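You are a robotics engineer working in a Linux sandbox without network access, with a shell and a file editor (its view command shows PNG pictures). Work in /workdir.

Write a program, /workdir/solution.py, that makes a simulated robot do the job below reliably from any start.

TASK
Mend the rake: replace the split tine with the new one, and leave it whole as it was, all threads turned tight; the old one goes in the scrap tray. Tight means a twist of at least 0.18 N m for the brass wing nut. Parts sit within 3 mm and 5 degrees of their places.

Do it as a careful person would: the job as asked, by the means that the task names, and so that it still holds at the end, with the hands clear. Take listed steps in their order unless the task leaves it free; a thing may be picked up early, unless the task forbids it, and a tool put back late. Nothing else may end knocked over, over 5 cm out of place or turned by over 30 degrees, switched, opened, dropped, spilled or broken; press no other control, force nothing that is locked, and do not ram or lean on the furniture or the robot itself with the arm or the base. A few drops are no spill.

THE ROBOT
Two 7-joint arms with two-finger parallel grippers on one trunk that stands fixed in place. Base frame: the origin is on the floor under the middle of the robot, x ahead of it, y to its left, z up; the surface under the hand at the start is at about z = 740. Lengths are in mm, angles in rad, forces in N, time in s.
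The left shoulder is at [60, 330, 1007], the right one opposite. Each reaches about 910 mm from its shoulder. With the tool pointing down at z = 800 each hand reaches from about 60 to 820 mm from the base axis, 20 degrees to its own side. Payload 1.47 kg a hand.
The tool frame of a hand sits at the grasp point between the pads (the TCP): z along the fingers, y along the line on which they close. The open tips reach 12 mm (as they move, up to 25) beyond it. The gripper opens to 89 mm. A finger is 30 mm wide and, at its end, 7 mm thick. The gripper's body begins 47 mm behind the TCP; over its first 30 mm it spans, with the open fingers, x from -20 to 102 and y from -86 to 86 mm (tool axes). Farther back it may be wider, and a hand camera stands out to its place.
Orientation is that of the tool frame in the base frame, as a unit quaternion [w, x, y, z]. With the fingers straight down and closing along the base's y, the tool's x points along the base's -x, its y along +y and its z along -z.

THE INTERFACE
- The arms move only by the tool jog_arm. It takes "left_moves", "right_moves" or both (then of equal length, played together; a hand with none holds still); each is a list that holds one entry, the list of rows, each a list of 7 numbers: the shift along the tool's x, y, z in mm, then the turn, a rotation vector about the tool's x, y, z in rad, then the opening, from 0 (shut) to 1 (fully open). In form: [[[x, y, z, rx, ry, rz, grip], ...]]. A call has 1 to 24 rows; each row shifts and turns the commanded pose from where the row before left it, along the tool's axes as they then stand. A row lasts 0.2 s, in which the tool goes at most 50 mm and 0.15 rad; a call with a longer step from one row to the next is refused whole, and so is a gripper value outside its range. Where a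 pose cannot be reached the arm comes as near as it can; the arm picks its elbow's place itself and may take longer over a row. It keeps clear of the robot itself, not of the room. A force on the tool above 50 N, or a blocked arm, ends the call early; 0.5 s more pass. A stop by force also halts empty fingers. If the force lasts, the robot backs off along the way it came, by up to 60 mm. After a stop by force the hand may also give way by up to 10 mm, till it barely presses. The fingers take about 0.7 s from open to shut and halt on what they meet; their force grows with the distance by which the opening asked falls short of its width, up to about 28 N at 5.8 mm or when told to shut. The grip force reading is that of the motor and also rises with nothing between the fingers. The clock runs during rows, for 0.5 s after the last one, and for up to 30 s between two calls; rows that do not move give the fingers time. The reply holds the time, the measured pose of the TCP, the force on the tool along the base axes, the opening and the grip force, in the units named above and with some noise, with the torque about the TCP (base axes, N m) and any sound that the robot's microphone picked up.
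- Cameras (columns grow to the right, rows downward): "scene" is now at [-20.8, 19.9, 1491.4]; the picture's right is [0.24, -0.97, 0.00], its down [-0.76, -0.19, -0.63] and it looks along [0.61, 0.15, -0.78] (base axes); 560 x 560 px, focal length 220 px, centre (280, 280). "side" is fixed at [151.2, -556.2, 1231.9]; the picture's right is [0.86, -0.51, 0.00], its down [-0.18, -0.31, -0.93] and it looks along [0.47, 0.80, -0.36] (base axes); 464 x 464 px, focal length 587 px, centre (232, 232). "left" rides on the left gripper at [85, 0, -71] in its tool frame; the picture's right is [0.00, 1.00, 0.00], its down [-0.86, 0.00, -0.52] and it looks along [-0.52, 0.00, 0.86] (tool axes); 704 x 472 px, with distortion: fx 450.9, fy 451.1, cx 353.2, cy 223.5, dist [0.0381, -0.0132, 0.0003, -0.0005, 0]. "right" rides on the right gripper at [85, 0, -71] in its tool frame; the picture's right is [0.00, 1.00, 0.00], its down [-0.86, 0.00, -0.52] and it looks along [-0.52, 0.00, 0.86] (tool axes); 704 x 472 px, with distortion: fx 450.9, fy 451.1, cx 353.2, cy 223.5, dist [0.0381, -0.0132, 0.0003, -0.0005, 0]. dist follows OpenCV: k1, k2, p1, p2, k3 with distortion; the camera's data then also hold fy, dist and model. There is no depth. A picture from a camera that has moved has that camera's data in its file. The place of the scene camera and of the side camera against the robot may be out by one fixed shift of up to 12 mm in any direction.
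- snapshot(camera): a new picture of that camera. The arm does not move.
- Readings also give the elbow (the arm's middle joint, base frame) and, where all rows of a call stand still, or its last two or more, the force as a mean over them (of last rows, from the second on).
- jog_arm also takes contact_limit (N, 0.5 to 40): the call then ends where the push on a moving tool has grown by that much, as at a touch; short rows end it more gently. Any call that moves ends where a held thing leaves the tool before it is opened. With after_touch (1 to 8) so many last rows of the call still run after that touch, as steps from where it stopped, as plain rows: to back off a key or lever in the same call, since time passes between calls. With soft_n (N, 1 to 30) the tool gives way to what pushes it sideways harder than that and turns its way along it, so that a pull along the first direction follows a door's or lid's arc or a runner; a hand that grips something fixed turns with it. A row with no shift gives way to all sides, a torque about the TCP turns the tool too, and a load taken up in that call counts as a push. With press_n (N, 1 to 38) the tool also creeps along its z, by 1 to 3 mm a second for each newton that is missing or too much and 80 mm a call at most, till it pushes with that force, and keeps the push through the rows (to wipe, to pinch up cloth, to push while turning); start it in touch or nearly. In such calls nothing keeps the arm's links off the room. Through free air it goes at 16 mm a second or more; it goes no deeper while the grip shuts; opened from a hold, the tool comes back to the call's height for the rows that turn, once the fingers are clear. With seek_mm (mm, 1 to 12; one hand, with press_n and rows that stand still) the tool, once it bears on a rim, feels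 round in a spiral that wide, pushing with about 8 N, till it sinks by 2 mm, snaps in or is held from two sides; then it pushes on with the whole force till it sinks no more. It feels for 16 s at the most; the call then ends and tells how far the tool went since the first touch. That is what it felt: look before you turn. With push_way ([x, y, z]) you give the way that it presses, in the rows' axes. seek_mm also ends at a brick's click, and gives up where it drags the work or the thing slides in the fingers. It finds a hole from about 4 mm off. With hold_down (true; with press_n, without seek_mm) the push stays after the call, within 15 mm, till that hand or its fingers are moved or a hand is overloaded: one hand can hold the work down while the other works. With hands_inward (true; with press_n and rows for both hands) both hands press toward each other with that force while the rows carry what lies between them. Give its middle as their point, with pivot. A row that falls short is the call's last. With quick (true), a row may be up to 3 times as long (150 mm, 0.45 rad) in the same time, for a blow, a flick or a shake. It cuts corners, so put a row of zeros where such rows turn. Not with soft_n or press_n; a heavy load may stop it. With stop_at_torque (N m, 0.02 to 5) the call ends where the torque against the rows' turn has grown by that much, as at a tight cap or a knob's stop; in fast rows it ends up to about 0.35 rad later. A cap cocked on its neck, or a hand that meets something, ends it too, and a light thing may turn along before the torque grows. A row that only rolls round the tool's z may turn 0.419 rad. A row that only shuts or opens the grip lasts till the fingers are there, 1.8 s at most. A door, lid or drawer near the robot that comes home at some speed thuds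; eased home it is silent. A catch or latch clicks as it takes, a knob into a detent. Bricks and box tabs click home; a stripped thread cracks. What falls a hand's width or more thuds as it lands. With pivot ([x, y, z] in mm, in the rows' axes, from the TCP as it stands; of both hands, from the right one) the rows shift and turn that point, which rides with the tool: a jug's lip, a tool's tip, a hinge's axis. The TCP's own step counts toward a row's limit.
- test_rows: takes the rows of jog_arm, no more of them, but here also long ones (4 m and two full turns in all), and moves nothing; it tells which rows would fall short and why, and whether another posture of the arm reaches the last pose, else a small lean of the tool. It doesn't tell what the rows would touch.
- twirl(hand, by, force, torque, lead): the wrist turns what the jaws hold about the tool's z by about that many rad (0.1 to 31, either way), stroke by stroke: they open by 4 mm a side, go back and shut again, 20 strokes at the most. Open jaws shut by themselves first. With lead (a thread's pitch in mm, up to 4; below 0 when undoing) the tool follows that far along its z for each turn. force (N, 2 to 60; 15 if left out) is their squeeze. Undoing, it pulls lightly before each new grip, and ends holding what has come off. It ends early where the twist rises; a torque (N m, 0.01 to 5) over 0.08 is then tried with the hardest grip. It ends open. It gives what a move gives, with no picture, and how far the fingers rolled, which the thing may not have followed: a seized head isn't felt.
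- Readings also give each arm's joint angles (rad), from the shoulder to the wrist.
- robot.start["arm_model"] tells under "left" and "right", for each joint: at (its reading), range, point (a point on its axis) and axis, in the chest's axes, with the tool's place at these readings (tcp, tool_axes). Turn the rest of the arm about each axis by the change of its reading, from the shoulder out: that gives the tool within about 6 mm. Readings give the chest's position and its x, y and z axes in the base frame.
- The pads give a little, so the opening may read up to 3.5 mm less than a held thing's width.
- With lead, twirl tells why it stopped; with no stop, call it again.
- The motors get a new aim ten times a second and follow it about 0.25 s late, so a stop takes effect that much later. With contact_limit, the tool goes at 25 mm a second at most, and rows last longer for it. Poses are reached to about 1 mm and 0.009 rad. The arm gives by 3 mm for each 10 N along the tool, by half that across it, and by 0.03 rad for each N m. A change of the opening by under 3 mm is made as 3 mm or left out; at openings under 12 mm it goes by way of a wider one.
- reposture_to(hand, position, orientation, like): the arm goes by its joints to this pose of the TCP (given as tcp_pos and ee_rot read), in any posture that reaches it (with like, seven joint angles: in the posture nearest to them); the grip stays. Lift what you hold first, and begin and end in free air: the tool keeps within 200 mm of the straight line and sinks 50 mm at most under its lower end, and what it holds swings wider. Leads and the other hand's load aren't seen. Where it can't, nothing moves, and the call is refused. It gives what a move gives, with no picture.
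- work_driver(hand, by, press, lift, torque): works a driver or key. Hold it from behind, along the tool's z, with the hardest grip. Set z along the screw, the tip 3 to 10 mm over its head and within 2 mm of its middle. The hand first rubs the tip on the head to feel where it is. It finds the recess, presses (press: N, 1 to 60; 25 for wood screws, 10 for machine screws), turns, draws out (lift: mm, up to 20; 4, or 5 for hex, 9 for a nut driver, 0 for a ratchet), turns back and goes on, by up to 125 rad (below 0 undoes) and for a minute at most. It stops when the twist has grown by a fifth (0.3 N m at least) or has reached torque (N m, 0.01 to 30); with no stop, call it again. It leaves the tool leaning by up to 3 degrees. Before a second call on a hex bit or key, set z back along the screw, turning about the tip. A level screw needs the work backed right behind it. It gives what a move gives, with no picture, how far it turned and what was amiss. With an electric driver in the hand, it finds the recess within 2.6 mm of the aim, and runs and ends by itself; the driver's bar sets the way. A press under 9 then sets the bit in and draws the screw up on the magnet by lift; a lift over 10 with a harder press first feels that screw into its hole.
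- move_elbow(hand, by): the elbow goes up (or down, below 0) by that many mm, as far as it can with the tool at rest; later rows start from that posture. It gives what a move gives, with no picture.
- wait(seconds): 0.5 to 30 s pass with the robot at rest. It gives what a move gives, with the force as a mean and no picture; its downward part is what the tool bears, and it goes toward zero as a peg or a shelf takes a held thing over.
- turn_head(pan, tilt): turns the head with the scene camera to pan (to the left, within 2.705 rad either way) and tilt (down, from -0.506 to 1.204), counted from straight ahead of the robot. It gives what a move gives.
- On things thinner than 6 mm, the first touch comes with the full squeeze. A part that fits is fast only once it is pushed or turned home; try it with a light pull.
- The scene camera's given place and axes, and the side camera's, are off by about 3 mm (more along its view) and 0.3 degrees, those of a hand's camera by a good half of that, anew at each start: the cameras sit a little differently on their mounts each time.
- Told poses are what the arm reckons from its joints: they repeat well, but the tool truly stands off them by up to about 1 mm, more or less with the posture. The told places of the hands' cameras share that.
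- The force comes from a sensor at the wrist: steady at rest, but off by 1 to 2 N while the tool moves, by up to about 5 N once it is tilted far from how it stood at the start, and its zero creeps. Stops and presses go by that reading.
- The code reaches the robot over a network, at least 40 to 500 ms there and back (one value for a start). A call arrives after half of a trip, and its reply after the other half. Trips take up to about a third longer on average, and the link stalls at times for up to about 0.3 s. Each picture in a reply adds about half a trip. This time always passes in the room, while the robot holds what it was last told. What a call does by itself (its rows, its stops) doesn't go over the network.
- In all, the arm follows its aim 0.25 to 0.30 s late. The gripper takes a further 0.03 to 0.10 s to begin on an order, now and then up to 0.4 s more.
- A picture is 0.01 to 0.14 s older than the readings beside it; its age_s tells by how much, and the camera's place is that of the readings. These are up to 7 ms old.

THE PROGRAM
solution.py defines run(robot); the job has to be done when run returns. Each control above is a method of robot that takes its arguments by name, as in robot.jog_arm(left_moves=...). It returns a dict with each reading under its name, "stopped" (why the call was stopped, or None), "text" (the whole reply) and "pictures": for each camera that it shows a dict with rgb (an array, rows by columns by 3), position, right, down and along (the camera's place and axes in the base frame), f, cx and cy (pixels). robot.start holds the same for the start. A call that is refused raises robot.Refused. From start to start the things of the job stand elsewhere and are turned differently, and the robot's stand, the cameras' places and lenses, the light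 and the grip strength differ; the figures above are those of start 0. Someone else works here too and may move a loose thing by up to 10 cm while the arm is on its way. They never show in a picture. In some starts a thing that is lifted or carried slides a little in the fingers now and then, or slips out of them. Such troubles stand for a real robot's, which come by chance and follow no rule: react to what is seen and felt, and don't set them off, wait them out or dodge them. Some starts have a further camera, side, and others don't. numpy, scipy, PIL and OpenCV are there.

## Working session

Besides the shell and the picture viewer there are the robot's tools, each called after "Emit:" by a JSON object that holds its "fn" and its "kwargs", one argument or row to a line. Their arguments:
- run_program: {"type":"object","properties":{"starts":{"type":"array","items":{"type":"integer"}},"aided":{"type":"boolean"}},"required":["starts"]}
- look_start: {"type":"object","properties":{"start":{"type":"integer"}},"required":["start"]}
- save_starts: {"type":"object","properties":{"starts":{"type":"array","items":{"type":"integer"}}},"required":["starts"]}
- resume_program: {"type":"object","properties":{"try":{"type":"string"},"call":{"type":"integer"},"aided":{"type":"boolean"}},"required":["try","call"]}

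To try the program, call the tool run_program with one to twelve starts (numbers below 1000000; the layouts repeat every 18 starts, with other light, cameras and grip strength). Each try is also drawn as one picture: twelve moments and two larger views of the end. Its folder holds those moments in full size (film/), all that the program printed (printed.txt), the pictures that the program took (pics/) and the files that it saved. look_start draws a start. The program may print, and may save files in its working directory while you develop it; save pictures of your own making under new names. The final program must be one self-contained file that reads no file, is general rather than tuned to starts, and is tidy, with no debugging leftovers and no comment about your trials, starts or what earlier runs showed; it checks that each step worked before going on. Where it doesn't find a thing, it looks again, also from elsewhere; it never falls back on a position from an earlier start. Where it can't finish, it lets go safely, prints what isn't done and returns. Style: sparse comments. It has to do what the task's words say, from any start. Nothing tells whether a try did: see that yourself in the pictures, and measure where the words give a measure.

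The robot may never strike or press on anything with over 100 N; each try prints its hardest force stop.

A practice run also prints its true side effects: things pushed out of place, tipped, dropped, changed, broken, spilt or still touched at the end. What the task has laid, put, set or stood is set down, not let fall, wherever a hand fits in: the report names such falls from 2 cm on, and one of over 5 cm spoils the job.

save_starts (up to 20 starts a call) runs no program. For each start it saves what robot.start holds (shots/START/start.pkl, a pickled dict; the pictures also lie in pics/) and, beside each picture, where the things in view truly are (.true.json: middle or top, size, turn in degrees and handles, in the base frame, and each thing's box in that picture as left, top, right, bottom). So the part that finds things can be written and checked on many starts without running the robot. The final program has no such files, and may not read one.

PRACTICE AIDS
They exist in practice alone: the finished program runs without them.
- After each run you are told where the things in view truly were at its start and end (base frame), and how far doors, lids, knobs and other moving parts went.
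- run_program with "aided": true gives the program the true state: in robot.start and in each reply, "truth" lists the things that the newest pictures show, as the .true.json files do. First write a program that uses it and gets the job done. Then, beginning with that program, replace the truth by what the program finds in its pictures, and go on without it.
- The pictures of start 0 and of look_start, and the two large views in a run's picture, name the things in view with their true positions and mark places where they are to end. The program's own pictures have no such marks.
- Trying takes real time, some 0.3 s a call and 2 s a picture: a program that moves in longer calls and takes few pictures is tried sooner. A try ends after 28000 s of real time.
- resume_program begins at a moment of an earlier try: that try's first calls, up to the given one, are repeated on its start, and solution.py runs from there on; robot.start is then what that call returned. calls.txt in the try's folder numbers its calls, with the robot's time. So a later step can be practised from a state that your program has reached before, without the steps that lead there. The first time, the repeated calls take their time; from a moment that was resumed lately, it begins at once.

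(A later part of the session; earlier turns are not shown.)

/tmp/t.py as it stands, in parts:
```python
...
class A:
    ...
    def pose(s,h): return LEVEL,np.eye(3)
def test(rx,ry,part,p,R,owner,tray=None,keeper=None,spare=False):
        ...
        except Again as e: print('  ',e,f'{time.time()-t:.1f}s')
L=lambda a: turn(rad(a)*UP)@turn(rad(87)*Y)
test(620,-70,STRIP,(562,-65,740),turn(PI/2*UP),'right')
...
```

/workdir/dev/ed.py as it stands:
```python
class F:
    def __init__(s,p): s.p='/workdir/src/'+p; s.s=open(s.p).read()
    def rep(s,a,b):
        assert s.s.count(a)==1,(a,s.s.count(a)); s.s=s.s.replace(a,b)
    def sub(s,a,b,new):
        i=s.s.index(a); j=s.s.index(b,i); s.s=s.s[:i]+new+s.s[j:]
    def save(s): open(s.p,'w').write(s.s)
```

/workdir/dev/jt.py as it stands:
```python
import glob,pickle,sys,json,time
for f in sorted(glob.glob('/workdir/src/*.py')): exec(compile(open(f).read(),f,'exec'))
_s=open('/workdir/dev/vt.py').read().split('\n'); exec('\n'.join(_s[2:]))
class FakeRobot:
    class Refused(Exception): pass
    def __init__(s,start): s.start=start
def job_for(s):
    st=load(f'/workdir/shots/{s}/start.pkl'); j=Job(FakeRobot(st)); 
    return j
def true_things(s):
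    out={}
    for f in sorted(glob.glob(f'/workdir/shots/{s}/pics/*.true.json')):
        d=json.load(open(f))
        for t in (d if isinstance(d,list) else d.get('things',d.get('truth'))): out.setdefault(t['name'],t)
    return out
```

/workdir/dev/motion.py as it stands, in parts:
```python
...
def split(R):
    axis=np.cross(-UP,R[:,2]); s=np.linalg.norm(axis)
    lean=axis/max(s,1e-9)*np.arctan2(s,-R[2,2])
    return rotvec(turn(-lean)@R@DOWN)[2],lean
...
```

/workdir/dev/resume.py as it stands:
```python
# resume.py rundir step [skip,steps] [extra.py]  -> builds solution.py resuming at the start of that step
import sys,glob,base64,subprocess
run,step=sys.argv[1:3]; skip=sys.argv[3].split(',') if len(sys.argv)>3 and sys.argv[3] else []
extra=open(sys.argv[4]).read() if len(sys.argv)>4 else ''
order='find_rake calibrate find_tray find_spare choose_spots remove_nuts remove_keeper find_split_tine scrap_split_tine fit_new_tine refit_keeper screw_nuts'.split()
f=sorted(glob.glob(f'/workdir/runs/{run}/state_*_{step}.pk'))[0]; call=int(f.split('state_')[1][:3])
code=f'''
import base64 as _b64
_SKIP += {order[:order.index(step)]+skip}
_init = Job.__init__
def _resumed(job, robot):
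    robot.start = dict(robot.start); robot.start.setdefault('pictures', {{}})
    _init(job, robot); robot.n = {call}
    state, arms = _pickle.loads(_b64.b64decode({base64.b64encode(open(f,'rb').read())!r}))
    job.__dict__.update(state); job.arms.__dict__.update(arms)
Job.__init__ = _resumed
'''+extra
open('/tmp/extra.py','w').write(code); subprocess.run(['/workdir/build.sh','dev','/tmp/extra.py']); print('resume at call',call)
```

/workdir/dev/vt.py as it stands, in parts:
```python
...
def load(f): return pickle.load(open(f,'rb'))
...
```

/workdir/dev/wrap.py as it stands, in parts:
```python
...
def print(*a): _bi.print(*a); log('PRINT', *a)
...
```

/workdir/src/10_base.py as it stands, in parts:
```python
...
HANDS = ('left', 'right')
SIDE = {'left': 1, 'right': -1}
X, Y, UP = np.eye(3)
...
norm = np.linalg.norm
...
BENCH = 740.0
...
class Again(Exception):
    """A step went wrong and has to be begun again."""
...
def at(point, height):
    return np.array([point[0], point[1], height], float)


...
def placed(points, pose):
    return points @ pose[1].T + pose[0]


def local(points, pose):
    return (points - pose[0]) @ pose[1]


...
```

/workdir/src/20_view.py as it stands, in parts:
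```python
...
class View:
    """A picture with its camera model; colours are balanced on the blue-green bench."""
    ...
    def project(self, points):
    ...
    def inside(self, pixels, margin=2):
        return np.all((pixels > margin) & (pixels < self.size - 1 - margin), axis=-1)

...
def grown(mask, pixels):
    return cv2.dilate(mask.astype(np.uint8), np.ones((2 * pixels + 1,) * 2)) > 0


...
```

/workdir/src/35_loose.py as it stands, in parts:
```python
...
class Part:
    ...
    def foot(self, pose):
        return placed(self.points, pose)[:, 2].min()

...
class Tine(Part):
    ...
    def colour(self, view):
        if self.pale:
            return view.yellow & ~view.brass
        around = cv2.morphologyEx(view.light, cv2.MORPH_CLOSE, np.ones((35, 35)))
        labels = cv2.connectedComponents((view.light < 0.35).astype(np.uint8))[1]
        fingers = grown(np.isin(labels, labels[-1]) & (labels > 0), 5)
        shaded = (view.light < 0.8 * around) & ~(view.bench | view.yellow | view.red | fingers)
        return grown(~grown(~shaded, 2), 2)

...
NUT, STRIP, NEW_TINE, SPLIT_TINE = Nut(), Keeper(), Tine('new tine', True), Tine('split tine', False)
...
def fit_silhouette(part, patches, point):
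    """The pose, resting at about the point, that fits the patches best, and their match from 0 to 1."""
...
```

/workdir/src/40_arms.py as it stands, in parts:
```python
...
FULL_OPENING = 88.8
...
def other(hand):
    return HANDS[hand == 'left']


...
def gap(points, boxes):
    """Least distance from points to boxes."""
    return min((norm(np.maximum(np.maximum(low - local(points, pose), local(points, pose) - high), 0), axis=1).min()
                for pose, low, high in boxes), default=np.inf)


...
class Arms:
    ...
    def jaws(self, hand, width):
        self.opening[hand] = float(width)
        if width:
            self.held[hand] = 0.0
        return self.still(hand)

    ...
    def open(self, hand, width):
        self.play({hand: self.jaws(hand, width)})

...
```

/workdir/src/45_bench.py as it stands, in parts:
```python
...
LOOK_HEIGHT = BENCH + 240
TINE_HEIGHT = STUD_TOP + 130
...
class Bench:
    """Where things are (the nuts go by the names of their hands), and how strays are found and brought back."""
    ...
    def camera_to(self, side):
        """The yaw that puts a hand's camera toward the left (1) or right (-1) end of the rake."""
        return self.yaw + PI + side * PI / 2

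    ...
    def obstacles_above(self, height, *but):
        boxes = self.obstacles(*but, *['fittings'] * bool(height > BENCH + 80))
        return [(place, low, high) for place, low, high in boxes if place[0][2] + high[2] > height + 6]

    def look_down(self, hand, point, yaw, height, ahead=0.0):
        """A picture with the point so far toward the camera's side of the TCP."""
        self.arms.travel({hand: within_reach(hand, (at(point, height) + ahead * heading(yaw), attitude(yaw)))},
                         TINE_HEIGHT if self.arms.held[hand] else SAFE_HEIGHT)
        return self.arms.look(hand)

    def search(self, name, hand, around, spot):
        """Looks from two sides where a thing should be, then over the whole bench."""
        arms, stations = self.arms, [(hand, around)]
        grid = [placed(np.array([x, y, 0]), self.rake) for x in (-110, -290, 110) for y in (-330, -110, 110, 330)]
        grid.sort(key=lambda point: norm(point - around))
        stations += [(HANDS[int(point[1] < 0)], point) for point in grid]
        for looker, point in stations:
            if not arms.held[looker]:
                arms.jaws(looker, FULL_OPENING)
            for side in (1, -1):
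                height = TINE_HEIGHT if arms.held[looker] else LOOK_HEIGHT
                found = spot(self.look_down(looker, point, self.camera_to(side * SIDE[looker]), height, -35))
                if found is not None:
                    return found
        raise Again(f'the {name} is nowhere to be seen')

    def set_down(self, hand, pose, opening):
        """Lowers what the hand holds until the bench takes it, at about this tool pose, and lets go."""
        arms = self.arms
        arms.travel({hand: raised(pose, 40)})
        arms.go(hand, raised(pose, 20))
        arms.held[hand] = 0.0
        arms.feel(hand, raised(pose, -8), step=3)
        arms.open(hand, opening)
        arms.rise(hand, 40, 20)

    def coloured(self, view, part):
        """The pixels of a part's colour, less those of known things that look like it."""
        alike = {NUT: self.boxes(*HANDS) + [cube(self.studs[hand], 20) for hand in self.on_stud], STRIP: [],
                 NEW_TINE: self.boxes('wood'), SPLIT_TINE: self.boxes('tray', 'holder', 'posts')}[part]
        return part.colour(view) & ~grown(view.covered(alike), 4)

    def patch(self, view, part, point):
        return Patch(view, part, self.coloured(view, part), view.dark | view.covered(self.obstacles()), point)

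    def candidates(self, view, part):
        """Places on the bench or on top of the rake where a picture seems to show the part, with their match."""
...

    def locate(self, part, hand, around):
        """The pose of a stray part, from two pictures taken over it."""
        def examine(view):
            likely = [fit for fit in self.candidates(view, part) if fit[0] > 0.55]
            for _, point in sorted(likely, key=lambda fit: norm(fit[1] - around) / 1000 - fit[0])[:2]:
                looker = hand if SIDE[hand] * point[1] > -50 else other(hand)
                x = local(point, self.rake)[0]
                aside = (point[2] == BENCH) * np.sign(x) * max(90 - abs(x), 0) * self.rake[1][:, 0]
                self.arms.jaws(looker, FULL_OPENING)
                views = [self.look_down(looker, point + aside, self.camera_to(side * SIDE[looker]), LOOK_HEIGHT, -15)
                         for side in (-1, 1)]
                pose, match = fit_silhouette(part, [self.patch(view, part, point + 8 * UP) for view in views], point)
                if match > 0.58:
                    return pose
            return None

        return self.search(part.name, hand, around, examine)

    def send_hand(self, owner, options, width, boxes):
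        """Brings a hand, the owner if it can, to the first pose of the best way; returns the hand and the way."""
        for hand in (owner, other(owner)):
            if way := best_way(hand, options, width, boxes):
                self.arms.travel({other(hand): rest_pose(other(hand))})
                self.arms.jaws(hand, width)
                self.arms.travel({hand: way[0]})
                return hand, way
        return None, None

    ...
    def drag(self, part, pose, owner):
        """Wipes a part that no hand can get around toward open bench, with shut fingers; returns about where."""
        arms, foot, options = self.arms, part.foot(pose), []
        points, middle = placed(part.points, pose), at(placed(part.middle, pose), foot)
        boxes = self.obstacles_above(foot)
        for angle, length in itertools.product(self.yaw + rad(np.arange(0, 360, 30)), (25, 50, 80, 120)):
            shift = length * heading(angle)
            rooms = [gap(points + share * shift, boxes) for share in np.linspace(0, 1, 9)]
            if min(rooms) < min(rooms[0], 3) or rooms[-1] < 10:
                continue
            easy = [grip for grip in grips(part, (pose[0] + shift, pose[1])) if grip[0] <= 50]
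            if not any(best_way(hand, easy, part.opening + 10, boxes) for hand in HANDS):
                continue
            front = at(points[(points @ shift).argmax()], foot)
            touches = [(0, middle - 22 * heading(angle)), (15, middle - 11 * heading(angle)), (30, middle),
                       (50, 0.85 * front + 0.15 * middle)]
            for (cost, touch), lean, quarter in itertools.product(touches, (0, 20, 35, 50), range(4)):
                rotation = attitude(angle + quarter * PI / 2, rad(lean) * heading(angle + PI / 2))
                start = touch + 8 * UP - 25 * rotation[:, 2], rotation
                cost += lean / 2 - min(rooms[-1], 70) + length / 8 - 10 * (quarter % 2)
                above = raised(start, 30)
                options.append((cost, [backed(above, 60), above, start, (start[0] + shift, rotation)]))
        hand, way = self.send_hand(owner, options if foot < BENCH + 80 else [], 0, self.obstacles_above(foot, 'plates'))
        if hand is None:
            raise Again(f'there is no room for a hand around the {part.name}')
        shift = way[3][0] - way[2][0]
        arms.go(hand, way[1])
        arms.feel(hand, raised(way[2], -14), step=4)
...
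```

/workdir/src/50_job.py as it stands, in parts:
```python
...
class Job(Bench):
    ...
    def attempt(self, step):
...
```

```bash
cd /workdir; dev/sm 021_start420 | sed -n '/STEP scrap/,/STEP fit_new/p' | cut -c1-140; a=$(dev/sm 021_start420 | grep 'STEP scrap' | cut -d' ' -f1); b=$(dev/sm 021_start420 | grep 'STEP fit_new' | cut -d' ' -f1); awk -v a=$a -v b=$b '/^[0-9]+ /{n=$1} n>=b-42&&n<=b' runs/021_start420/log.txt | dev/fl 170 | grep -v "snap\|^ T \|fit_sil" | sed 's/ j=.*//' | head -60
```

```text
258 STEP scrap_split_tine 531.4
265 INJECTED slip left [720.7 330.5 1015.5]
267 Setback: a part slipped out of the left hand.
279 T keeper strip [456 30 746] -90 0 [740 752]
279 T nut [472 -184 750] -86 0 [740 761]
279 T split tine [795 243 746] -141 87 [733 760]
283 locate -> <[824.66 204.27 749.61] z=[0.60 -0.79 0.05]>
290 pick_up -> (left <[32.91 0.21 32.76] z=[0.95 -0.00 0.30]>)
297 T split tine [718 342 750] -162 87 [737 764]
301 locate -> <[731.87 293.69 748.81] z=[0.27 -0.96 0.05]>
301 STEP fit_new_tine 613.7
259 scrap_split_tine.draw_tine.travel t=534.6 l p=[620.5 7.4 928.5] y=90.3 F=[0.6 0.4 -0.2] T=-0.03 w=31.4
 see_head -> [620.45 3.59 862.]
261 draw_tine.reach_for.go t=536.2 l p=[620.7 9.1 898.9] y=90.1 F=[0.7 0.4 -0.4] T=-0.05 w=31.4
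262 draw_tine.reach_for.feel t=538.1 l p=[620.5 9.1 877.4] y=90.1 F=[0.6 0.4 -0.2] T=-0.04 w=31.4
263 draw_tine._gripped.grip t=539.5 l p=[620.8 9.2 877.4] y=90.4 F=[0.6 0.2 -0.3] T=-0.04 w=15.9
 slip planned ('scrap_split_tine' 'left' False) 26
264 draw_tine.rise.go t=541.4 l p=[620.5 9.2 889.5] y=90.4 F=[0.6 0.3 -0.5] T=-0.04 w=15.9
265 draw_tine.rise.go t=544.1 l p=[620.1 9.1 983.8] y=90.4 F=[0.6 0.4 -0.5] T=-0.04 w=15.9
 draw_tine -> <[-2.77 0. 16.16] z=[0.496 0.0 -0.868]>
 INJECTED slip left [720.7 330.5 1015.5]
267 lay_in_tray.look_down.travel t=549.2 l p=[720.7 330.5 1015.5] y=106.1 F=[0.2 0.6 -0.3] T=-0.01 w=0.0
PRINT Setback: a part slipped out of the left hand.
268 clear_hands.open t=550.5 l p=[720.7 330.5 1015.4] y=106.1 F=[0.3 0.5 -0.3] T=-0.01 w=30.0
269 clear_hands.go t=551.9 l p=[720.7 330.5 1015.4] y=106.1 F=[0.3 0.5 -0.2] T=-0.01 w=30.0
270 clear_hands.go t=553.2 r p=[380.2 -340.0 1016.7] y=90.1 F=[0.4 0.1 0.4] T=-0.01 w=35.5
271 draw_tine.travel.swing t=555.0 l p=[620.2 6.7 936.1] y=90.5 F=[0.5 0.2 -0.3] T=-0.04 w=30.0
272 scrap_split_tine.draw_tine.travel t=556.3 l p=[622.1 8.5 928.0] y=90.0 F=[0.6 0.3 -0.2] T=-0.05 w=32.9
 see_head -> None
 draw_tine -> None
274 look_down.travel.go t=558.0 l p=[621.8 8.7 936.0] y=89.9 F=[0.6 0.4 -0.3] T=-0.05 w=59.9
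275 look_down.travel.swing t=559.5 l p=[716.7 330.6 940.0] y=90.2 F=[0.6 0.3 -0.2] T=0.0 w=59.9
276 tine_in_tray.look_down.travel t=560.9 l p=[716.0 328.3 939.8] y=89.7 F=[0.3 0.3 -0.2] T=-0.01 w=59.9
 spot_tray -> ([717.35 344.42 765.] 1.852)
 tine_in_tray -> False
278 search.look_down.travel t=565.6 l p=[716.8 379.6 980.2] y=270.5 F=[0.3 0.5 -0.2] T=0.0 w=88.8
280 examine.look_down.travel t=570.4 l p=[725.6 229.6 979.6] y=90.5 F=[0.2 0.4 -0.1] T=-0.01 w=88.8
282 examine.look_down.travel t=574.4 l p=[729.6 257.0 980.6] y=270.2 F=[0.4 0.4 -0.1] T=-0.01 w=88.8
 locate -> <[824.66 204.27 749.61] z=[0.605 -0.794 0.051]>
284 pick_up.send_hand.travel t=576.2 r p=[380.0 -340.1 1015.8] y=90.1 F=[0.0 0.0 0.5] T=-0.01 w=35.5
285 pick_up.send_hand.travel t=580.9 l p=[784.8 256.3 834.3] y=127.3 F=[0.4 0.4 -0.3] T=-0.04 w=30.0
286 bring_back.pick_up.go t=582.2 l p=[793.1 245.3 797.4] y=127.2 F=[0.4 0.3 -0.4] T=-0.03 w=30.0
287 bring_back.pick_up.feel t=584.8 l p=[799.3 237.9 768.6] y=127.1 F=[0.5 0.3 0.1] T=-0.04 w=30.0
288 pick_up._gripped.grip t=586.3 l p=[799.3 238.1 768.8] y=127.1 F=[0.4 0.7 0.4] T=-0.03 w=10.0
289 bring_back.pick_up.go t=588.7 l p=[792.4 245.6 796.5] y=127.8 F=[0.3 0.4 -0.5] T=-0.04 w=9.6
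290 bring_back.pick_up.go t=590.8 l p=[784.2 257.4 934.8] y=127.2 F=[0.4 0.3 -0.4] T=-0.03 w=9.6
 pick_up -> (left <[32.91 0.21 32.76] z=[0.953 -0.003 0.302]>)
291 put_down.set_down.travel t=593.9 l p=[720.1 335.5 812.3] y=106.1 F=[0.3 0.4 -0.3] T=-0.01 w=9.6
292 put_down.set_down.go t=595.2 l p=[719.7 336.7 793.3] y=106.1 F=[0.6 0.3 -0.3] T=-0.04 w=9.6
293 put_down.set_down.feel t=597.8 l p=[720.2 335.6 774.2] y=106.0 F=[0.7 0.5 0.2] T=-0.02 w=9.6
 >> stopped in row 9 (left hand): touch
294 put_down.set_down.open t=598.9 l p=[720.1 335.6 774.0] y=106.0 F=[0.4 0.3 -0.3] T=-0.02 w=21.8
295 set_down.rise.go t=600.6 l p=[720.4 336.3 814.3] y=106.0 F=[0.5 0.4 -0.4] T=-0.03 w=21.8
296 search.look_down.travel t=605.2 l p=[716.7 379.6 979.6] y=270.4 F=[0.4 0.3 -0.3] T=-0.01 w=88.8
298 examine.look_down.travel t=609.6 l p=[718.3 329.1 980.2] y=90.2 F=[0.4 0.5 -0.2] T=-0.01 w=88.8
300 examine.look_down.travel t=613.7 l p=[718.1 359.9 979.6] y=270.3 F=[0.3 0.3 -0.1] T=-0.01 w=88.8
 locate -> <[731.87 293.69 748.81] z=[0.27 -0.961 0.052]>
STEP fit_new_tine after call 301 t 613.7 studs {left: [620.3 142.28 886.] right: [621.63 -82.27 886.]} err {left: [0.58 0.88 -1.08] right: [0.32 1.43 1.11]}
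```

```bash
cd /workdir && dev/sm 021_start423 | sed -n '/STEP scrap/,$p' | head -12 | cut -c1-140; ls runs/021_start423/*search*pkl runs/021_start423/*locate*pkl 2>/dev/null | head -40 | xargs -n1 basename | tr '\n' ' '
```

```text
212 STEP scrap_split_tine 474.1
219 INJECTED slip left [571.5 -43.1 1015.6]
221 Setback: a part slipped out of the left hand.
232 T keeper strip [430 -22 746] -91 0 [740 752]
232 T split tine [549 -80 755] -43 90 [744 766]
354 Setback: the split tine is nowhere to be seen.
484 Setback: the split tine is nowhere to be seen.
612 Setback: the split tine is nowhere to be seen.
741 Setback: the split tine is nowhere to be seen.
879 Setback: the split tine is nowhere to be seen.
1030 Setback: the split tine is nowhere to be seen.
1045 locate -> <[678.23 -28.39 748.81] z=[-0.99 0.03 0.05]>
017_search-look_down_left.pkl 020_search-look_down_right.pkl 1004_search-look_down_right.pkl 1007_search-look_down_right.pkl 1015_search-look_down_right.pkl 1018_search-look_down_right.pkl 1025_search-look_down_right.pkl 1028_search-look_down_right.pkl 1030_search-look_down_right.pkl 1040_search-look_down_left.pkl 104_search-look_down_left.pkl 1054_search-look_down_left.pkl 1060_search-look_down_left.pkl 1062_search-look_down_left.pkl 1064_search-look_down_left.pkl 1067_search-look_down_left.pkl 1069_search-look_down_left.pkl 1072_search-look_down_right.pkl 1074_search-look_down_right.pkl 1077_search-look_down_left.pkl 1089_search-look_down_left.pkl 1092_search-look_down_left.pkl 1094_search-look_down_left.pkl 1097_search-look_down_right.pkl 1103_search-look_down_right.pkl 1110_search-look_down_right.pkl 1117_search-look_down_right.pkl 1120_search-look_down_left.pkl 1132_search-look_down_left.pkl 1135_search-look_down_left.pkl 1137_search-look_down_left.pkl 1140_search-look_down_right.pkl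 1148_search-look_down_right.pkl 1151_search-look_down_right.pkl 1159_search-look_down_right.pkl 1162_search-look_down_right.pkl 1164_search-look_down_right.pkl 1175_search-look_down_left.pkl 1177_search-look_down_left.pkl 1179_search-look_down_left.pkl 
```

```bash
cd /workdir && cat > /tmp/a.py <<'E'
exec(open('/workdir/dev/jt.py').read())
fs=[f for f in sorted(glob.glob('/workdir/runs/021_start423/[23]??_*.pkl')) if 228<int(f.split('/')[-1][:3])<354]
P=np.array([549,-80,755.]); ims=[]
for f in fs:
    d=load(f); v=View(d['pic'],d['err']); c=v.project(P)
    if not v.inside(c,20): continue
    j=Bench(FakeRobot({})); j.rake=d['rake']; j.places=d['places']; j.studs=d['studs']; j.on_stud=d['on_stud']
    m=j.coloured(v,SPLIT_TINE); c=c.astype(int)
    cands=[(round(a,2),b.round().tolist()) for a,b in j.candidates(v,SPLIT_TINE)]
    print(f.split('/')[-1],local(v.eye,j.rake).round(),cands)
    im=d['pic']['rgb'].copy(); e=cv2.morphologyEx(m.astype(np.uint8),cv2.MORPH_GRADIENT,np.ones((2,2)))>0; im2=im.copy(); im2[e]=(255,0,0)
    pad=lambda a: np.pad(a,((130,130),(130,130),(0,0)))[c[1]:c[1]+260,c[0]:c[0]+260]
    ims.append(np.vstack([pad(im),pad(im2)]))
print(len(ims)); cv2.imwrite('/tmp/m.png',np.hstack(ims[:6])[...,::-1])
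E
python3 /tmp/a.py | cut -c1-200
```

```text
246_examine-look_down_left.pkl [ 91. 130. 312.] [(np.float64(0.49), [693.0, -31.0, 740.0])]
252_search-look_down_left.pkl [-109.  230.  312.] [(np.float64(0.59), [552.0, -68.0, 740.0])]
257_examine-look_down_right.pkl [-91.  54. 314.] [(np.float64(0.62), [526.0, -18.0, 862.0])]
259_examine-look_down_right.pkl [ -90. -147.  314.] [(np.float64(0.65), [529.0, -108.0, 862.0]), (np.float64(0.84), [735.0, -27.0, 740.0])]
267_search-look_down_left.pkl [111. 229. 313.] [(np.float64(0.56), [659.0, -3.0, 740.0]), (np.float64(0.42), [620.0, 28.0, 862.0])]
271_examine-look_down_left.pkl [ 88. 120. 312.] []
280_search-look_down_left.pkl [-289.  230.  312.] [(np.float64(0.56), [532.0, 7.0, 740.0]), (np.float64(0.56), [532.0, -13.0, 740.0])]
285_examine-look_down_left.pkl [-89. 128. 313.] [(np.float64(0.63), [549.0, -73.0, 740.0])]
289_examine-look_down_left.pkl [-88. 108. 312.] [(np.float64(0.54), [549.0, -74.0, 740.0])]
295_search-look_down_right.pkl [-109. -232.  314.] [(np.float64(0.6), [551.0, -76.0, 740.0]), (np.float64(0.42), [706.0, -29.0, 740.0])]
297_examine-look_down_right.pkl [-92.  47. 314.] [(np.float64(0.56), [547.0, -76.0, 740.0])]
299_examine-look_down_right.pkl [ -89. -156.  314.] [(np.float64(0.59), [518.0, -124.0, 862.0])]
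301_search-look_down_right.pkl [-111.   12.  314.] [(np.float64(0.58), [547.0, -77.0, 740.0])]
303_examine-look_down_right.pkl [-91.  47. 313.] [(np.float64(0.6), [526.0, -21.0, 862.0])]
305_examine-look_down_right.pkl [ -89. -157.  314.] [(np.float64(0.64), [527.0, -113.0, 862.0])]
308_search-look_down_right.pkl [ 109. -232.  314.] [(np.float64(0.55), [603.0, -49.0, 740.0])]
310_search-look_down_right.pkl [108.  11. 314.] []
318_examine-look_down_left.pkl [-89. 117. 311.] [(np.float64(0.6), [506.0, -21.0, 862.0])]
323_examine-look_down_right.pkl [-91.  47. 314.] [(np.float64(0.54), [549.0, -74.0, 740.0])]
325_examine-look_down_right.pkl [ -90. -156.  313.] [(np.float64(0.6), [521.0, -122.0, 862.0])]
331_search-look_down_right.pkl [-110. -451.  315.] [(np.float64(0.63), [533.0, -103.0, 740.0])]
334_examine-look_down_right.pkl [-91.  19. 314.] [(np.float64(0.74), [533.0, -30.0, 862.0])]
336_examine-look_down_right.pkl [ -90. -183.  313.] [(np.float64(0.7), [528.0, -122.0, 862.0]), (np.float64(0.64), [675.0, -41.0, 740.0])]
342_search-look_down_right.pkl [ 110. -452.  314.] [(np.float64(0.67), [661.0, -41.0, 740.0])]
345_examine-look_down_left.pkl [ 56. -98. 312.] []
347_examine-look_down_left.pkl [ 70.  92. 311.] [(np.float64(0.59), [721.0, -26.0, 740.0])]
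352_search-look_down_right.pkl [-290. -452.  314.] []
27
```

View /tmp/m.png

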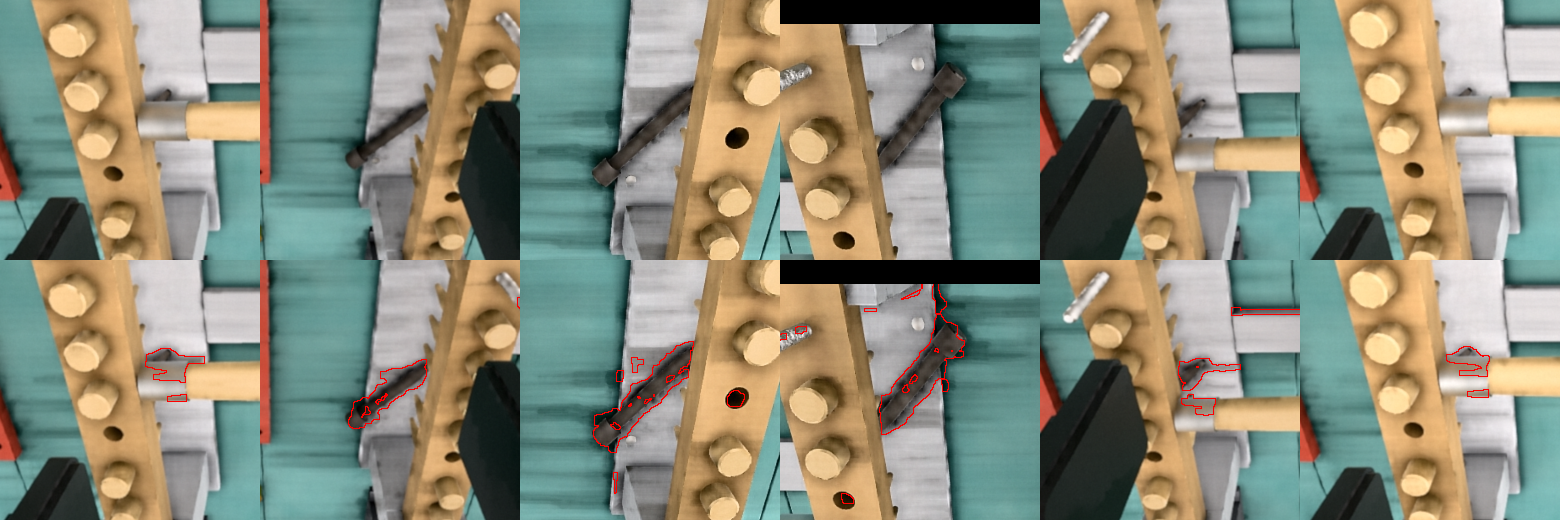

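```bash
cd /workdir && cat > /tmp/b.py <<'E'
exec(open('/workdir/dev/jt.py').read())
out=[]
for run in sorted(glob.glob('/workdir/runs/0[12]*')):
    n=0; last=None
    for f in sorted(glob.glob(run+'/*examine*.pkl'),key=lambda f:int(f.split('/')[-1].split('_')[0])):
        d=load(f); T=[t for t in d['rep'].get('truth',[]) if t['name']=='split tine' and t.get('tilt',0)>50]
        if not T: continue
        c=np.array(T[0]['centre'],float); v=View(d['pic'],d['err'])
        if norm((local(c,(np.array(d['rep'][f.split('_')[-1][:-4]+'_tcp_pos']),np.eye(3))))[:2])>90 or not v.inside(v.project(c),60): continue
        key=tuple((c/10).round()); n=n+1 if key==last else 0; last=key
        if n>=2 and 'start423' not in f or n>=12: continue
        out.append((f,c))
pickle.dump(out,open('/tmp/split_set.pk','wb')); print(len(out))
ims=[]
for f,c in out[::2]:
    d=load(f); v=View(d['pic'],d['err']); p=v.project(c).astype(int)
    L=np.pad(v.light,90)[p[1]:p[1]+180,p[0]:p[0]+180]
    im=cv2.applyColorMap((np.clip(L//0.15*0.15/1.5,0,1)*255).astype(np.uint8),cv2.COLORMAP_JET)
    ims.append(np.vstack([np.pad(d['pic']['rgb'],((90,90),(90,90),(0,0)))[p[1]:p[1]+180,p[0]:p[0]+180][...,::-1],im]))
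ims=ims[:16]; ims+=[0*ims[0]]*(16-len(ims))
cv2.imwrite('/tmp/m.png',np.vstack([np.hstack(ims[:8]),np.hstack(ims[8:])]))
E
python3 /tmp/b.py
```

```text
38
```

View /tmp/m.png

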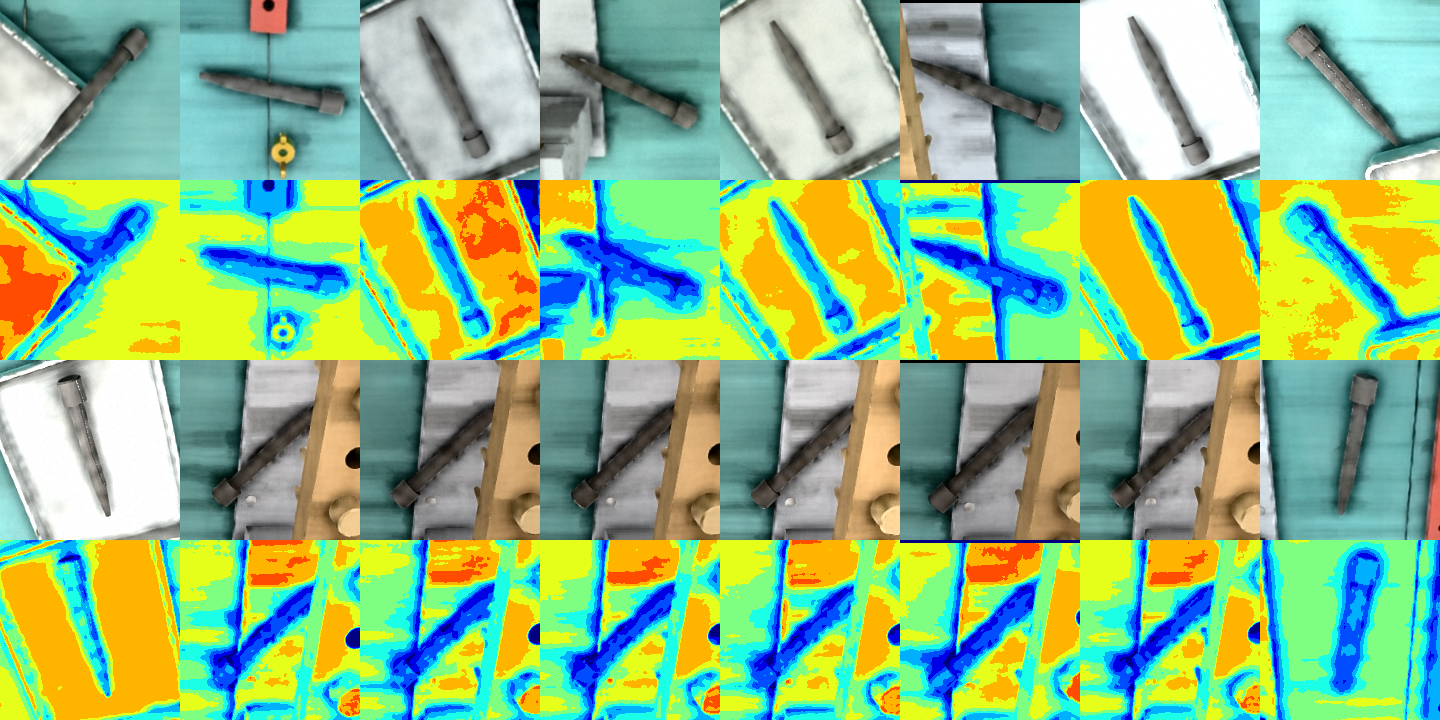

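```bash
cd /workdir && cat > /tmp/c.py <<'E'
exec(open('/workdir/dev/jt.py').read())
from multiprocessing import Pool
S=pickle.load(open('/tmp/split_set.pk','rb'))
def make(kind):
    def colour(self, view):
        around = cv2.morphologyEx(view.light, cv2.MORPH_CLOSE, np.ones((35, 35)))
        labels = cv2.connectedComponents((view.light < 0.35).astype(np.uint8))[1]
        fingers = grown(np.isin(labels, labels[-1]) & (labels > 0), 5)
        core = cv2.erode(cv2.blur(view.light,(9,9)), np.ones((15, 15)))
        m={'old':view.light<0.8*around,'.65':view.light<0.65*around,'.55':view.light<0.55*around,
           'half':(view.light<0.8*around)&(view.light<0.5*core+0.5*around),
           'third':(view.light<0.8*around)&(view.light<0.65*core+0.35*around),
           'ratio':(view.light<0.8*around)&(view.light<1.6*core)}[kind]
        shaded = m & ~(view.bench | view.yellow | view.red | fingers)
        return grown(~grown(~shaded, 2), 2)
    return colour
K=['old','.65','.55','half','third','ratio']
def one(a):
    f,c=a; d=load(f); v=View(d['pic'],d['err']); j=Bench(FakeRobot({})); j.rake=d['rake']; j.places=d['places']; j.studs=d['studs']; j.on_stud=d['on_stud']
    r=[]
    for k in K:
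        Tine.colour=make(k); lvl=744 if c[2]>748 else 740
        r.append(fit_silhouette(SPLIT_TINE,[j.patch(v,SPLIT_TINE,c)],at(c,lvl))[1])
    return f.split('/')[-2][2:]+' '+f.split('/')[-1][:4],r
R=Pool(2).map(one,S); print(K)
for n,r in R[::2]: print(n,np.round(r,2))
print(np.mean([r for n,r in R],0).round(2),np.percentile([r for n,r in R],10,axis=0).round(2))
E
time python3 /tmp/c.py
```

```text
['old', '.65', '.55', 'half', 'third', 'ratio']
5_start407 177_ [0.7  0.56 0.38 0.64 0.48 0.48]
5_start410 224_ [0.89 0.62 0.47 0.8  0.54 0.63]
5_start410 244_ [0.65 0.79 0.77 0.75 0.81 0.75]
8_start404 173_ [0.69 0.6  0.48 0.67 0.54 0.57]
8_start404 193_ [0.7  0.83 0.73 0.77 0.83 0.73]
8_start409 239_ [0.59 0.59 0.44 0.65 0.5  0.54]
8_start409 296_ [0.78 0.9  0.76 0.88 0.79 0.76]
1_start420 281_ [0.86 0.65 0.45 0.78 0.49 0.4 ]
1_start420 299_ [0.65 0.7  0.4  0.64 0.7  0.8 ]
1_start423 257_ [0.58 0.69 0.72 0.65 0.69 0.58]
1_start423 297_ [0.58 0.67 0.67 0.62 0.61 0.54]
1_start423 303_ [0.57 0.69 0.73 0.63 0.63 0.58]
1_start423 323_ [0.54 0.69 0.71 0.6  0.65 0.51]
1_start423 334_ [0.61 0.57 0.63 0.58 0.57 0.6 ]
1_start423 383_ [0.53 0.65 0.66 0.59 0.6  0.51]
1_start429 183_ [0.86 0.44 0.27 0.74 0.56 0.8 ]
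1_start429 201_ [0.69 0.79 0.62 0.73 0.78 0.71]
1_start431 187_ [0.72 0.61 0.53 0.62 0.52 0.44]
1_start431 205_ [0.67 0.73 0.72 0.7  0.76 0.71]
[0.69 0.67 0.57 0.7  0.64 0.65] [0.57 0.52 0.3  0.6  0.48 0.5 ]
real	0m8.100s
user	0m14.890s
sys	0m0.247s
```

```bash
cd /workdir && python3 - <<'E'
s=open('/tmp/c.py').read()
s=s.replace("'ratio':(view.light<0.8*around)&(view.light<1.6*core)}","'g8':view.light<np.where(grown(view.bench,8),0.8,0.63)*around,'g11':view.light<np.where(grown(view.bench,11),0.8,0.63)*around,'b':view.light<(0.62+np.minimum(cv2.blur(view.bench.astype(np.float32),(31,31)),0.3)*0.6)*around,'b2':view.light<(0.62+np.minimum(cv2.blur(view.bench.astype(np.float32),(35,35)),0.5)*0.36)*around}")
s=s.replace("K=['old','.65','.55','half','third','ratio']","K=['old','g8','g11','b','b2']")
open('/tmp/c.py','w').write(s)
E
python3 /tmp/c.py
```

```text
['old', 'g8', 'g11', 'b', 'b2']
5_start407 177_ [0.7  0.69 0.7  0.7  0.7 ]
5_start410 224_ [0.89 0.88 0.89 0.89 0.89]
5_start410 244_ [0.65 0.8  0.8  0.8  0.8 ]
8_start404 173_ [0.69 0.7  0.71 0.69 0.68]
8_start404 193_ [0.7  0.85 0.85 0.86 0.86]
8_start409 239_ [0.59 0.71 0.7  0.72 0.7 ]
8_start409 296_ [0.78 0.9  0.9  0.87 0.87]
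1_start420 281_ [0.86 0.84 0.86 0.86 0.81]
1_start420 299_ [0.65 0.64 0.57 0.63 0.64]
1_start423 257_ [0.58 0.69 0.69 0.69 0.7 ]
1_start423 297_ [0.58 0.67 0.67 0.67 0.67]
1_start423 303_ [0.57 0.7  0.69 0.7  0.7 ]
1_start423 323_ [0.54 0.72 0.7  0.7  0.71]
1_start423 334_ [0.61 0.62 0.63 0.62 0.57]
1_start423 383_ [0.53 0.64 0.63 0.66 0.67]
1_start429 183_ [0.86 0.85 0.86 0.84 0.78]
1_start429 201_ [0.69 0.79 0.79 0.79 0.79]
1_start431 187_ [0.72 0.71 0.72 0.71 0.7 ]
1_start431 205_ [0.67 0.76 0.76 0.75 0.75]
[0.69 0.75 0.75 0.75 0.75] [0.57 0.62 0.63 0.63 0.63]
```

```bash
cd /workdir && cat > /tmp/e.py <<'E'
exec(open('/workdir/dev/ed.py').read())
f=F('35_loose.py')
f.rep("""        shaded = (view.light < 0.8 * around) & ~(view.bench | view.yellow | view.red | fingers)
""","""        darker = view.light < np.where(grown(view.bench, 8), 0.8, 0.63) * around
        shaded = darker & ~(view.bench | view.yellow | view.red | fingers)
""")
f.save()
E
python3 /tmp/e.py; cat > /tmp/a.py <<'E'
exec(open('/tmp/t.py').read().split('L=lambda')[0])
R='/workdir/runs/021_start423/'
def V(n):
    d=load(glob.glob(R+f'{n}_*.pkl')[0]); return View(d['pic'],d['err']),d
v,d=V(252); j=Bench(FakeRobot({})); j.rake=d['rake']; j.places=d['places']; j.studs=d['studs']; j.on_stud=d['on_stud']; j.yaw=0
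for n in (252,280,295,301,331,342,267): print(n,[(round(float(a),2),b.round().tolist()) for a,b in j.candidates(V(n)[0],SPLIT_TINE)])
for a,b,p in ((257,259,(552,-68,740)),(297,299,(551,-76,740)),(303,305,(547,-77,740)),(345,347,(661,-41,740))):
    p=np.array(p,float); pose,m=fit_silhouette(SPLIT_TINE,[j.patch(V(n)[0],SPLIT_TINE,p+8*UP) for n in (a,b)],p); print(a,pose[0].round(),pose[1][:,2].round(2),placed(SPLIT_TINE.middle,pose).round(),round(m,2))
    if a==303: test(570,-20,SPLIT_TINE,at(placed(SPLIT_TINE.middle,pose),SPLIT_TINE.foot(pose)),pose[1],'left',None,(430,-22),True)
E
python3 /tmp/a.py; grep -h "split" runs/021_start423/log.txt | grep "^ *T" | head -1
```

```text
252 [(0.72, [551.0, -70.0, 740.0])]
280 [(0.56, [532.0, 7.0, 740.0]), (0.57, [533.0, -24.0, 740.0])]
295 [(0.67, [551.0, -77.0, 740.0])]
301 [(0.68, [547.0, -76.0, 740.0])]
331 [(0.73, [534.0, -103.0, 740.0])]
342 [(0.67, [661.0, -41.0, 740.0])]
267 [(0.56, [659.0, -3.0, 740.0])]
257 [ 517. -118.  756.] [-0.63 -0.77  0.04] [548. -79. 754.] 0.6
297 [ 519. -117.  749.] [-0.64 -0.76  0.05] [551. -79. 746.] 0.6
303 [ 519. -114.  749.] [-0.66 -0.75  0.05] [552. -77. 746.] 0.62
split tine [-18. -57.   0.]   there is no room for a hand around the split tine 0.3s
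345 [710. -50. 749.] [ 0.98 -0.17  0.05] [661. -41. 746.] 0.0
       T split tine [549.0, -80.0, 755.0] -43.0 90 [744.0, 766.0]
```

```bash
cd /workdir && for r in runs/018_* runs/021_*; do grep -B1 "^ *locate ->" $r/log.txt | grep fit_sil | sed 's/.*>, \([0-9.]*\))/\1/' | cut -c1-4 | tr '\n' ' '; echo; done; awk '/^[0-9]+ /{n=$1} n>=1045&&n<=1056' runs/021_start423/log.txt | dev/fl 150 | grep -v "snap\|^ T \|fit_sil" | sed 's/ j=.*//' | head
```

```text
0.62 0.64 0.80 0.85 0.62 0.83 
0.64 0.65 0.93 0.93 0.91 0.96 0.96 0.92 0.86 0.59 0.59 0.59 0.59 0.58 0.58 0.73 0.73 0.72 0.73 0.74 0.74 0.73 
0.59 0.71 0.92 0.91 0.94 0.97 0.97 0.78 
0.87 0.85 0.87 0.78 0.94 0.97 0.96 0.97 0.97 0.97 
0.87 0.58 0.64 0.83 0.64 0.95 0.95 0.79 0.64 
0.74 0.80 0.97 0.97 0.58 
0.86 0.62 0.98 0.91 0.89 0.78 
0.76 0.60 0.95 0.95 0.79 0.84 0.84 0.83 0.80 0.87 0.76 
 locate -> <[678.23 -28.39 748.81] z=[-0.998 0.038 0.052]>
 pick_up -> (None None)
1046 drag.send_hand.travel t=2206.9 r p=[381.4 -340.1 1016.5] y=90.0 F=[0.1 0.5 0.1] T=0.0 w=88.8
1047 drag.send_hand.travel t=2211.4 l p=[685.7 42.2 832.6] y=269.8 F=[1.1 0.6 -0.3] T=-0.12 w=0.0
1048 bring_back.drag.go t=2213.1 l p=[686.5 -3.0 794.2] y=270.3 F=[1.0 0.6 0.2] T=-0.1 w=0.0
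1049 bring_back.drag.feel t=2215.3 l p=[686.7 -2.7 777.4] y=270.1 F=[1.1 0.8 0.7] T=-0.11 w=0.0
 >> stopped in row 7 (left hand): touch
1050 bring_back.drag.feel t=2220.9 l p=[685.9 111.7 776.3] y=270.1 F=[0.9 0.6 0.0] T=-0.1 w=0.0
1051 bring_back.drag.feel t=2222.3 l p=[685.9 115.9 776.2] y=270.1 F=[0.9 0.8 0.1] T=-0.1 w=0.0
1052 drag.rise.go t=2224.2 l p=[685.9 115.8 815.5] y=270.1 F=[1.0 1.0 -0.3] T=-0.11 w=0.0
```

```bash
cd /workdir && cat > /tmp/e.py <<'E'
exec(open('/workdir/dev/ed.py').read())
f=F('45_bench.py')
f.sub("    def search(","    def set_down(",'''    def sweep(self, hand, around):
        """Pictures from two sides of where a thing should be, then of the whole bench."""
        arms = self.arms
        grid = [placed(np.array([x, y, 0]), self.rake) for x in (-110, -290, 110) for y in (-330, -110, 110, 330)]
        grid.sort(key=lambda point: norm(point - around))
        for looker, point in [(hand, around)] + [(HANDS[int(point[1] < 0)], point) for point in grid]:
            if not arms.held[looker]:
                arms.jaws(looker, FULL_OPENING)
            for side in (1, -1):
                height = TINE_HEIGHT if arms.held[looker] else LOOK_HEIGHT
                yield self.look_down(looker, point, self.camera_to(side * SIDE[looker]), height, -35)

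    def search(self, name, hand, around, spot):
        for view in self.sweep(hand, around):
            if (found := spot(view)) is not None:
                return found
        raise Again(f'the {name} is nowhere to be seen')

''')
f.sub("    def locate(","    def send_hand(",'''    def examine(self, part, hand, point):
        """The pose of a part at about a point and its match, from two pictures taken over it."""
        looker = hand if SIDE[hand] * point[1] > -50 else other(hand)
        x = local(point, self.rake)[0]
        aside = (point[2] == BENCH) * np.sign(x) * max(90 - abs(x), 0) * self.rake[1][:, 0]
        self.arms.jaws(looker, FULL_OPENING)
        views = [self.look_down(looker, point + aside, self.camera_to(side * SIDE[looker]), LOOK_HEIGHT, -15)
                 for side in (-1, 1)]
        return fit_silhouette(part, [self.patch(view, part, point + 8 * UP) for view in views], point)

    def locate(self, part, hand, around):
        """The pose of a stray part: the first good match, or else the best fair one on the whole bench."""
        best, examined = (None, 0.48), []
        for view in self.sweep(hand, around):
            likely = [(match, point) for match, point in self.candidates(view, part)
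                      if match > 0.5 and all(norm(point - earlier) > 8 for earlier in examined)]
            for _, point in sorted(likely, key=lambda fit: norm(fit[1] - around) / 1000 - fit[0])[:2]:
                examined.append(point)
                best = max(best, self.examine(part, hand, point), key=lambda fit: fit[1])
                if best[1] > 0.6:
                    return best[0]
        if best[0] is None:
            raise Again(f'the {part.name} is nowhere to be seen')
        return best[0]

''')
f.rep("""        boxes = self.obstacles_above(foot)
        for angle""","""        boxes = self.obstacles_above(foot)
        nearest = [min(gap(points, [box]), 3) for box in boxes]
        for angle""")
f.rep("""            rooms = [gap(points + share * shift, boxes) for share in np.linspace(0, 1, 9)]
            if min(rooms) < min(rooms[0], 3) or rooms[-1] < 10:
                continue
""","""            swept = np.vstack([points + share * shift for share in np.linspace(0, 1, 9)])
            if any(gap(swept, [box]) < least for box, least in zip(boxes, nearest)):
                continue
""")
f.rep("min(rooms[-1], 70)","min(room, 70)")
f.rep("""            front = at(points[(points @ shift).argmax()], foot)
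""","""            front, room = at(points[(points @ shift).argmax()], foot), gap(points + shift, boxes)
""")
f.save()
E
python3 /tmp/e.py; python3 /tmp/a.py | tail -3; python3 dev/cover.py v; cat > /tmp/x3.py <<'E'
def _main(job):
    job.doubtful.add(SPLIT_TINE.name); job.arms.opening.update(left=30); job.arms.robot.n = 223
    job.attempt(job.scrap_split_tine)
E
python3 dev/resume.py 021_start423 scrap_split_tine "" /tmp/x3.py; awk '/^[0-9]+ /{n=$1} n>=221&&n<=226' runs/021_start423/log.txt | cut -c1-70
```

```text
303 [ 519. -114.  749.] [-0.66 -0.75  0.05] [552. -77. 746.] 0.62
split tine [-18. -57.   0.]   left yaw 90 lean [ -0. -20.] tips [-51. -84.   8.] shift [-50.   0.   0.] 3.0s
345 [710. -50. 749.] [ 0.98 -0.17  0.05] [661. -41. 746.] 0.0
0 {'pick': 92, 'drag': 4, 'none': 4}
    670,80:83,-121/309 670,130:101,-119/323s 570,130:52,-37/120 670,130:56,-54/257s
1 {'pick': 93, 'drag': 4, 'none': 3}
    620,80:59,44/246 620,-20:58,65/103 670,-120:115,60/54s
2 {'pick': 81, 'drag': 16, 'none': 3}
    670,-70:246,21/88s 670,-120:95,62/160s 620,-70:61,84/287s
3 {'pick': 85, 'drag': 12, 'none': 3}
    670,80:119,-79/256 670,130:73,-88/257 620,-20:-8,-199/357
4 {'pick': 80, 'drag': 20, 'none': 0}
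    
1902 solution.py
resume at call 212
221 lay_in_tray.look_down.travel t=492.3 l p=[571.5, -43.1, 1015.6] y=
PRINT Setback: a part slipped out of the left hand.
222 _main.clear_hands.open t=493.7 l p=[571.5, -43.1, 1015.6] y=173.9 
223 _main.clear_hands.go t=495.1 l p=[571.5, -43.1, 1015.6] y=173.9 l=
224 _main.clear_hands.go t=496.6 r p=[380.3, -340.2, 1016.9] y=90.2 l=
225 scrap_split_tine.draw_tine.travel t=499.8 l p=[569.9, -43.9, 928.4
226 snap left _main.scrap_split_tine.draw_tine
       see_head -> None
       draw_tine -> None
```

Emit:
{"fn": "resume_program", "kwargs": {
  "try": "runs/021_start423",
  "call": 224,
  "aided": true
}}

```text
start 423: the program ran to its end; ended at 664 s after 73 calls; force stops 0; side effects: none; picture: runs/022_start423/film.png
truly, at the start (base frame, mm): tine middle [570.0, 64.0, 812.0], turned -90.0 degrees; tine middle [570.0, 36.0, 812.0], turned -90.0 degrees; tine middle [570.0, 8.0, 812.0], turned -90.0 degrees; tine middle [570.0, -20.0, 812.0], turned -90.0 degrees; tine middle [570.0, -270.0, 798.0], turned -90.0 degrees; tine middle [570.0, -76.0, 812.0], turned -90.0 degrees; tine middle [570.0, -104.0, 812.0], turned -90.0 degrees; keeper strip middle [570.0, -20.0, 868.0], turned -90.0 degrees; brass wing nut middle [570.0, 92.0, 884.0], turned -90.0 degrees; brass wing nut middle [570.0, -132.0, 884.0], turned -90.0 degrees; split tine middle [570.0, -48.0, 812.0], turned -90.0 degrees; rake scrap top [560.0, 291.0, 744.0], turned -60.0 degrees; olive rake middle [684.0, -20.0, 853.0], turned -90.0 degrees
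truly, at the end (base frame, mm): tine middle [570.0, 63.0, 812.0], turned -90.0 degrees; tine middle [569.0, 35.0, 812.0], turned -90.0 degrees; tine middle [569.0, 7.0, 812.0], turned -90.0 degrees; tine middle [569.0, -21.0, 812.0], turned -90.0 degrees; tine middle [570.0, -270.0, 798.0], turned -90.0 degrees; tine middle [569.0, -77.0, 812.0], turned -90.0 degrees; tine middle [569.0, -105.0, 812.0], turned -90.0 degrees; keeper strip middle [430.0, -22.0, 746.0], turned -91.0 degrees; brass wing nut middle [421.0, 194.0, 750.0], turned -179.0 degrees; brass wing nut middle [420.0, -235.0, 750.0], turned -85.0 degrees; split tine middle [565.0, 288.0, 750.0], turned -146.0 degrees; rake scrap top [560.0, 291.0, 744.0], turned -60.0 degrees; scrap tray middle [560.0, 291.0, 752.0], turned -60.0 degrees; olive rake middle [683.0, -21.0, 853.0], turned -90.0 degrees
time 663.8 calls 296
```

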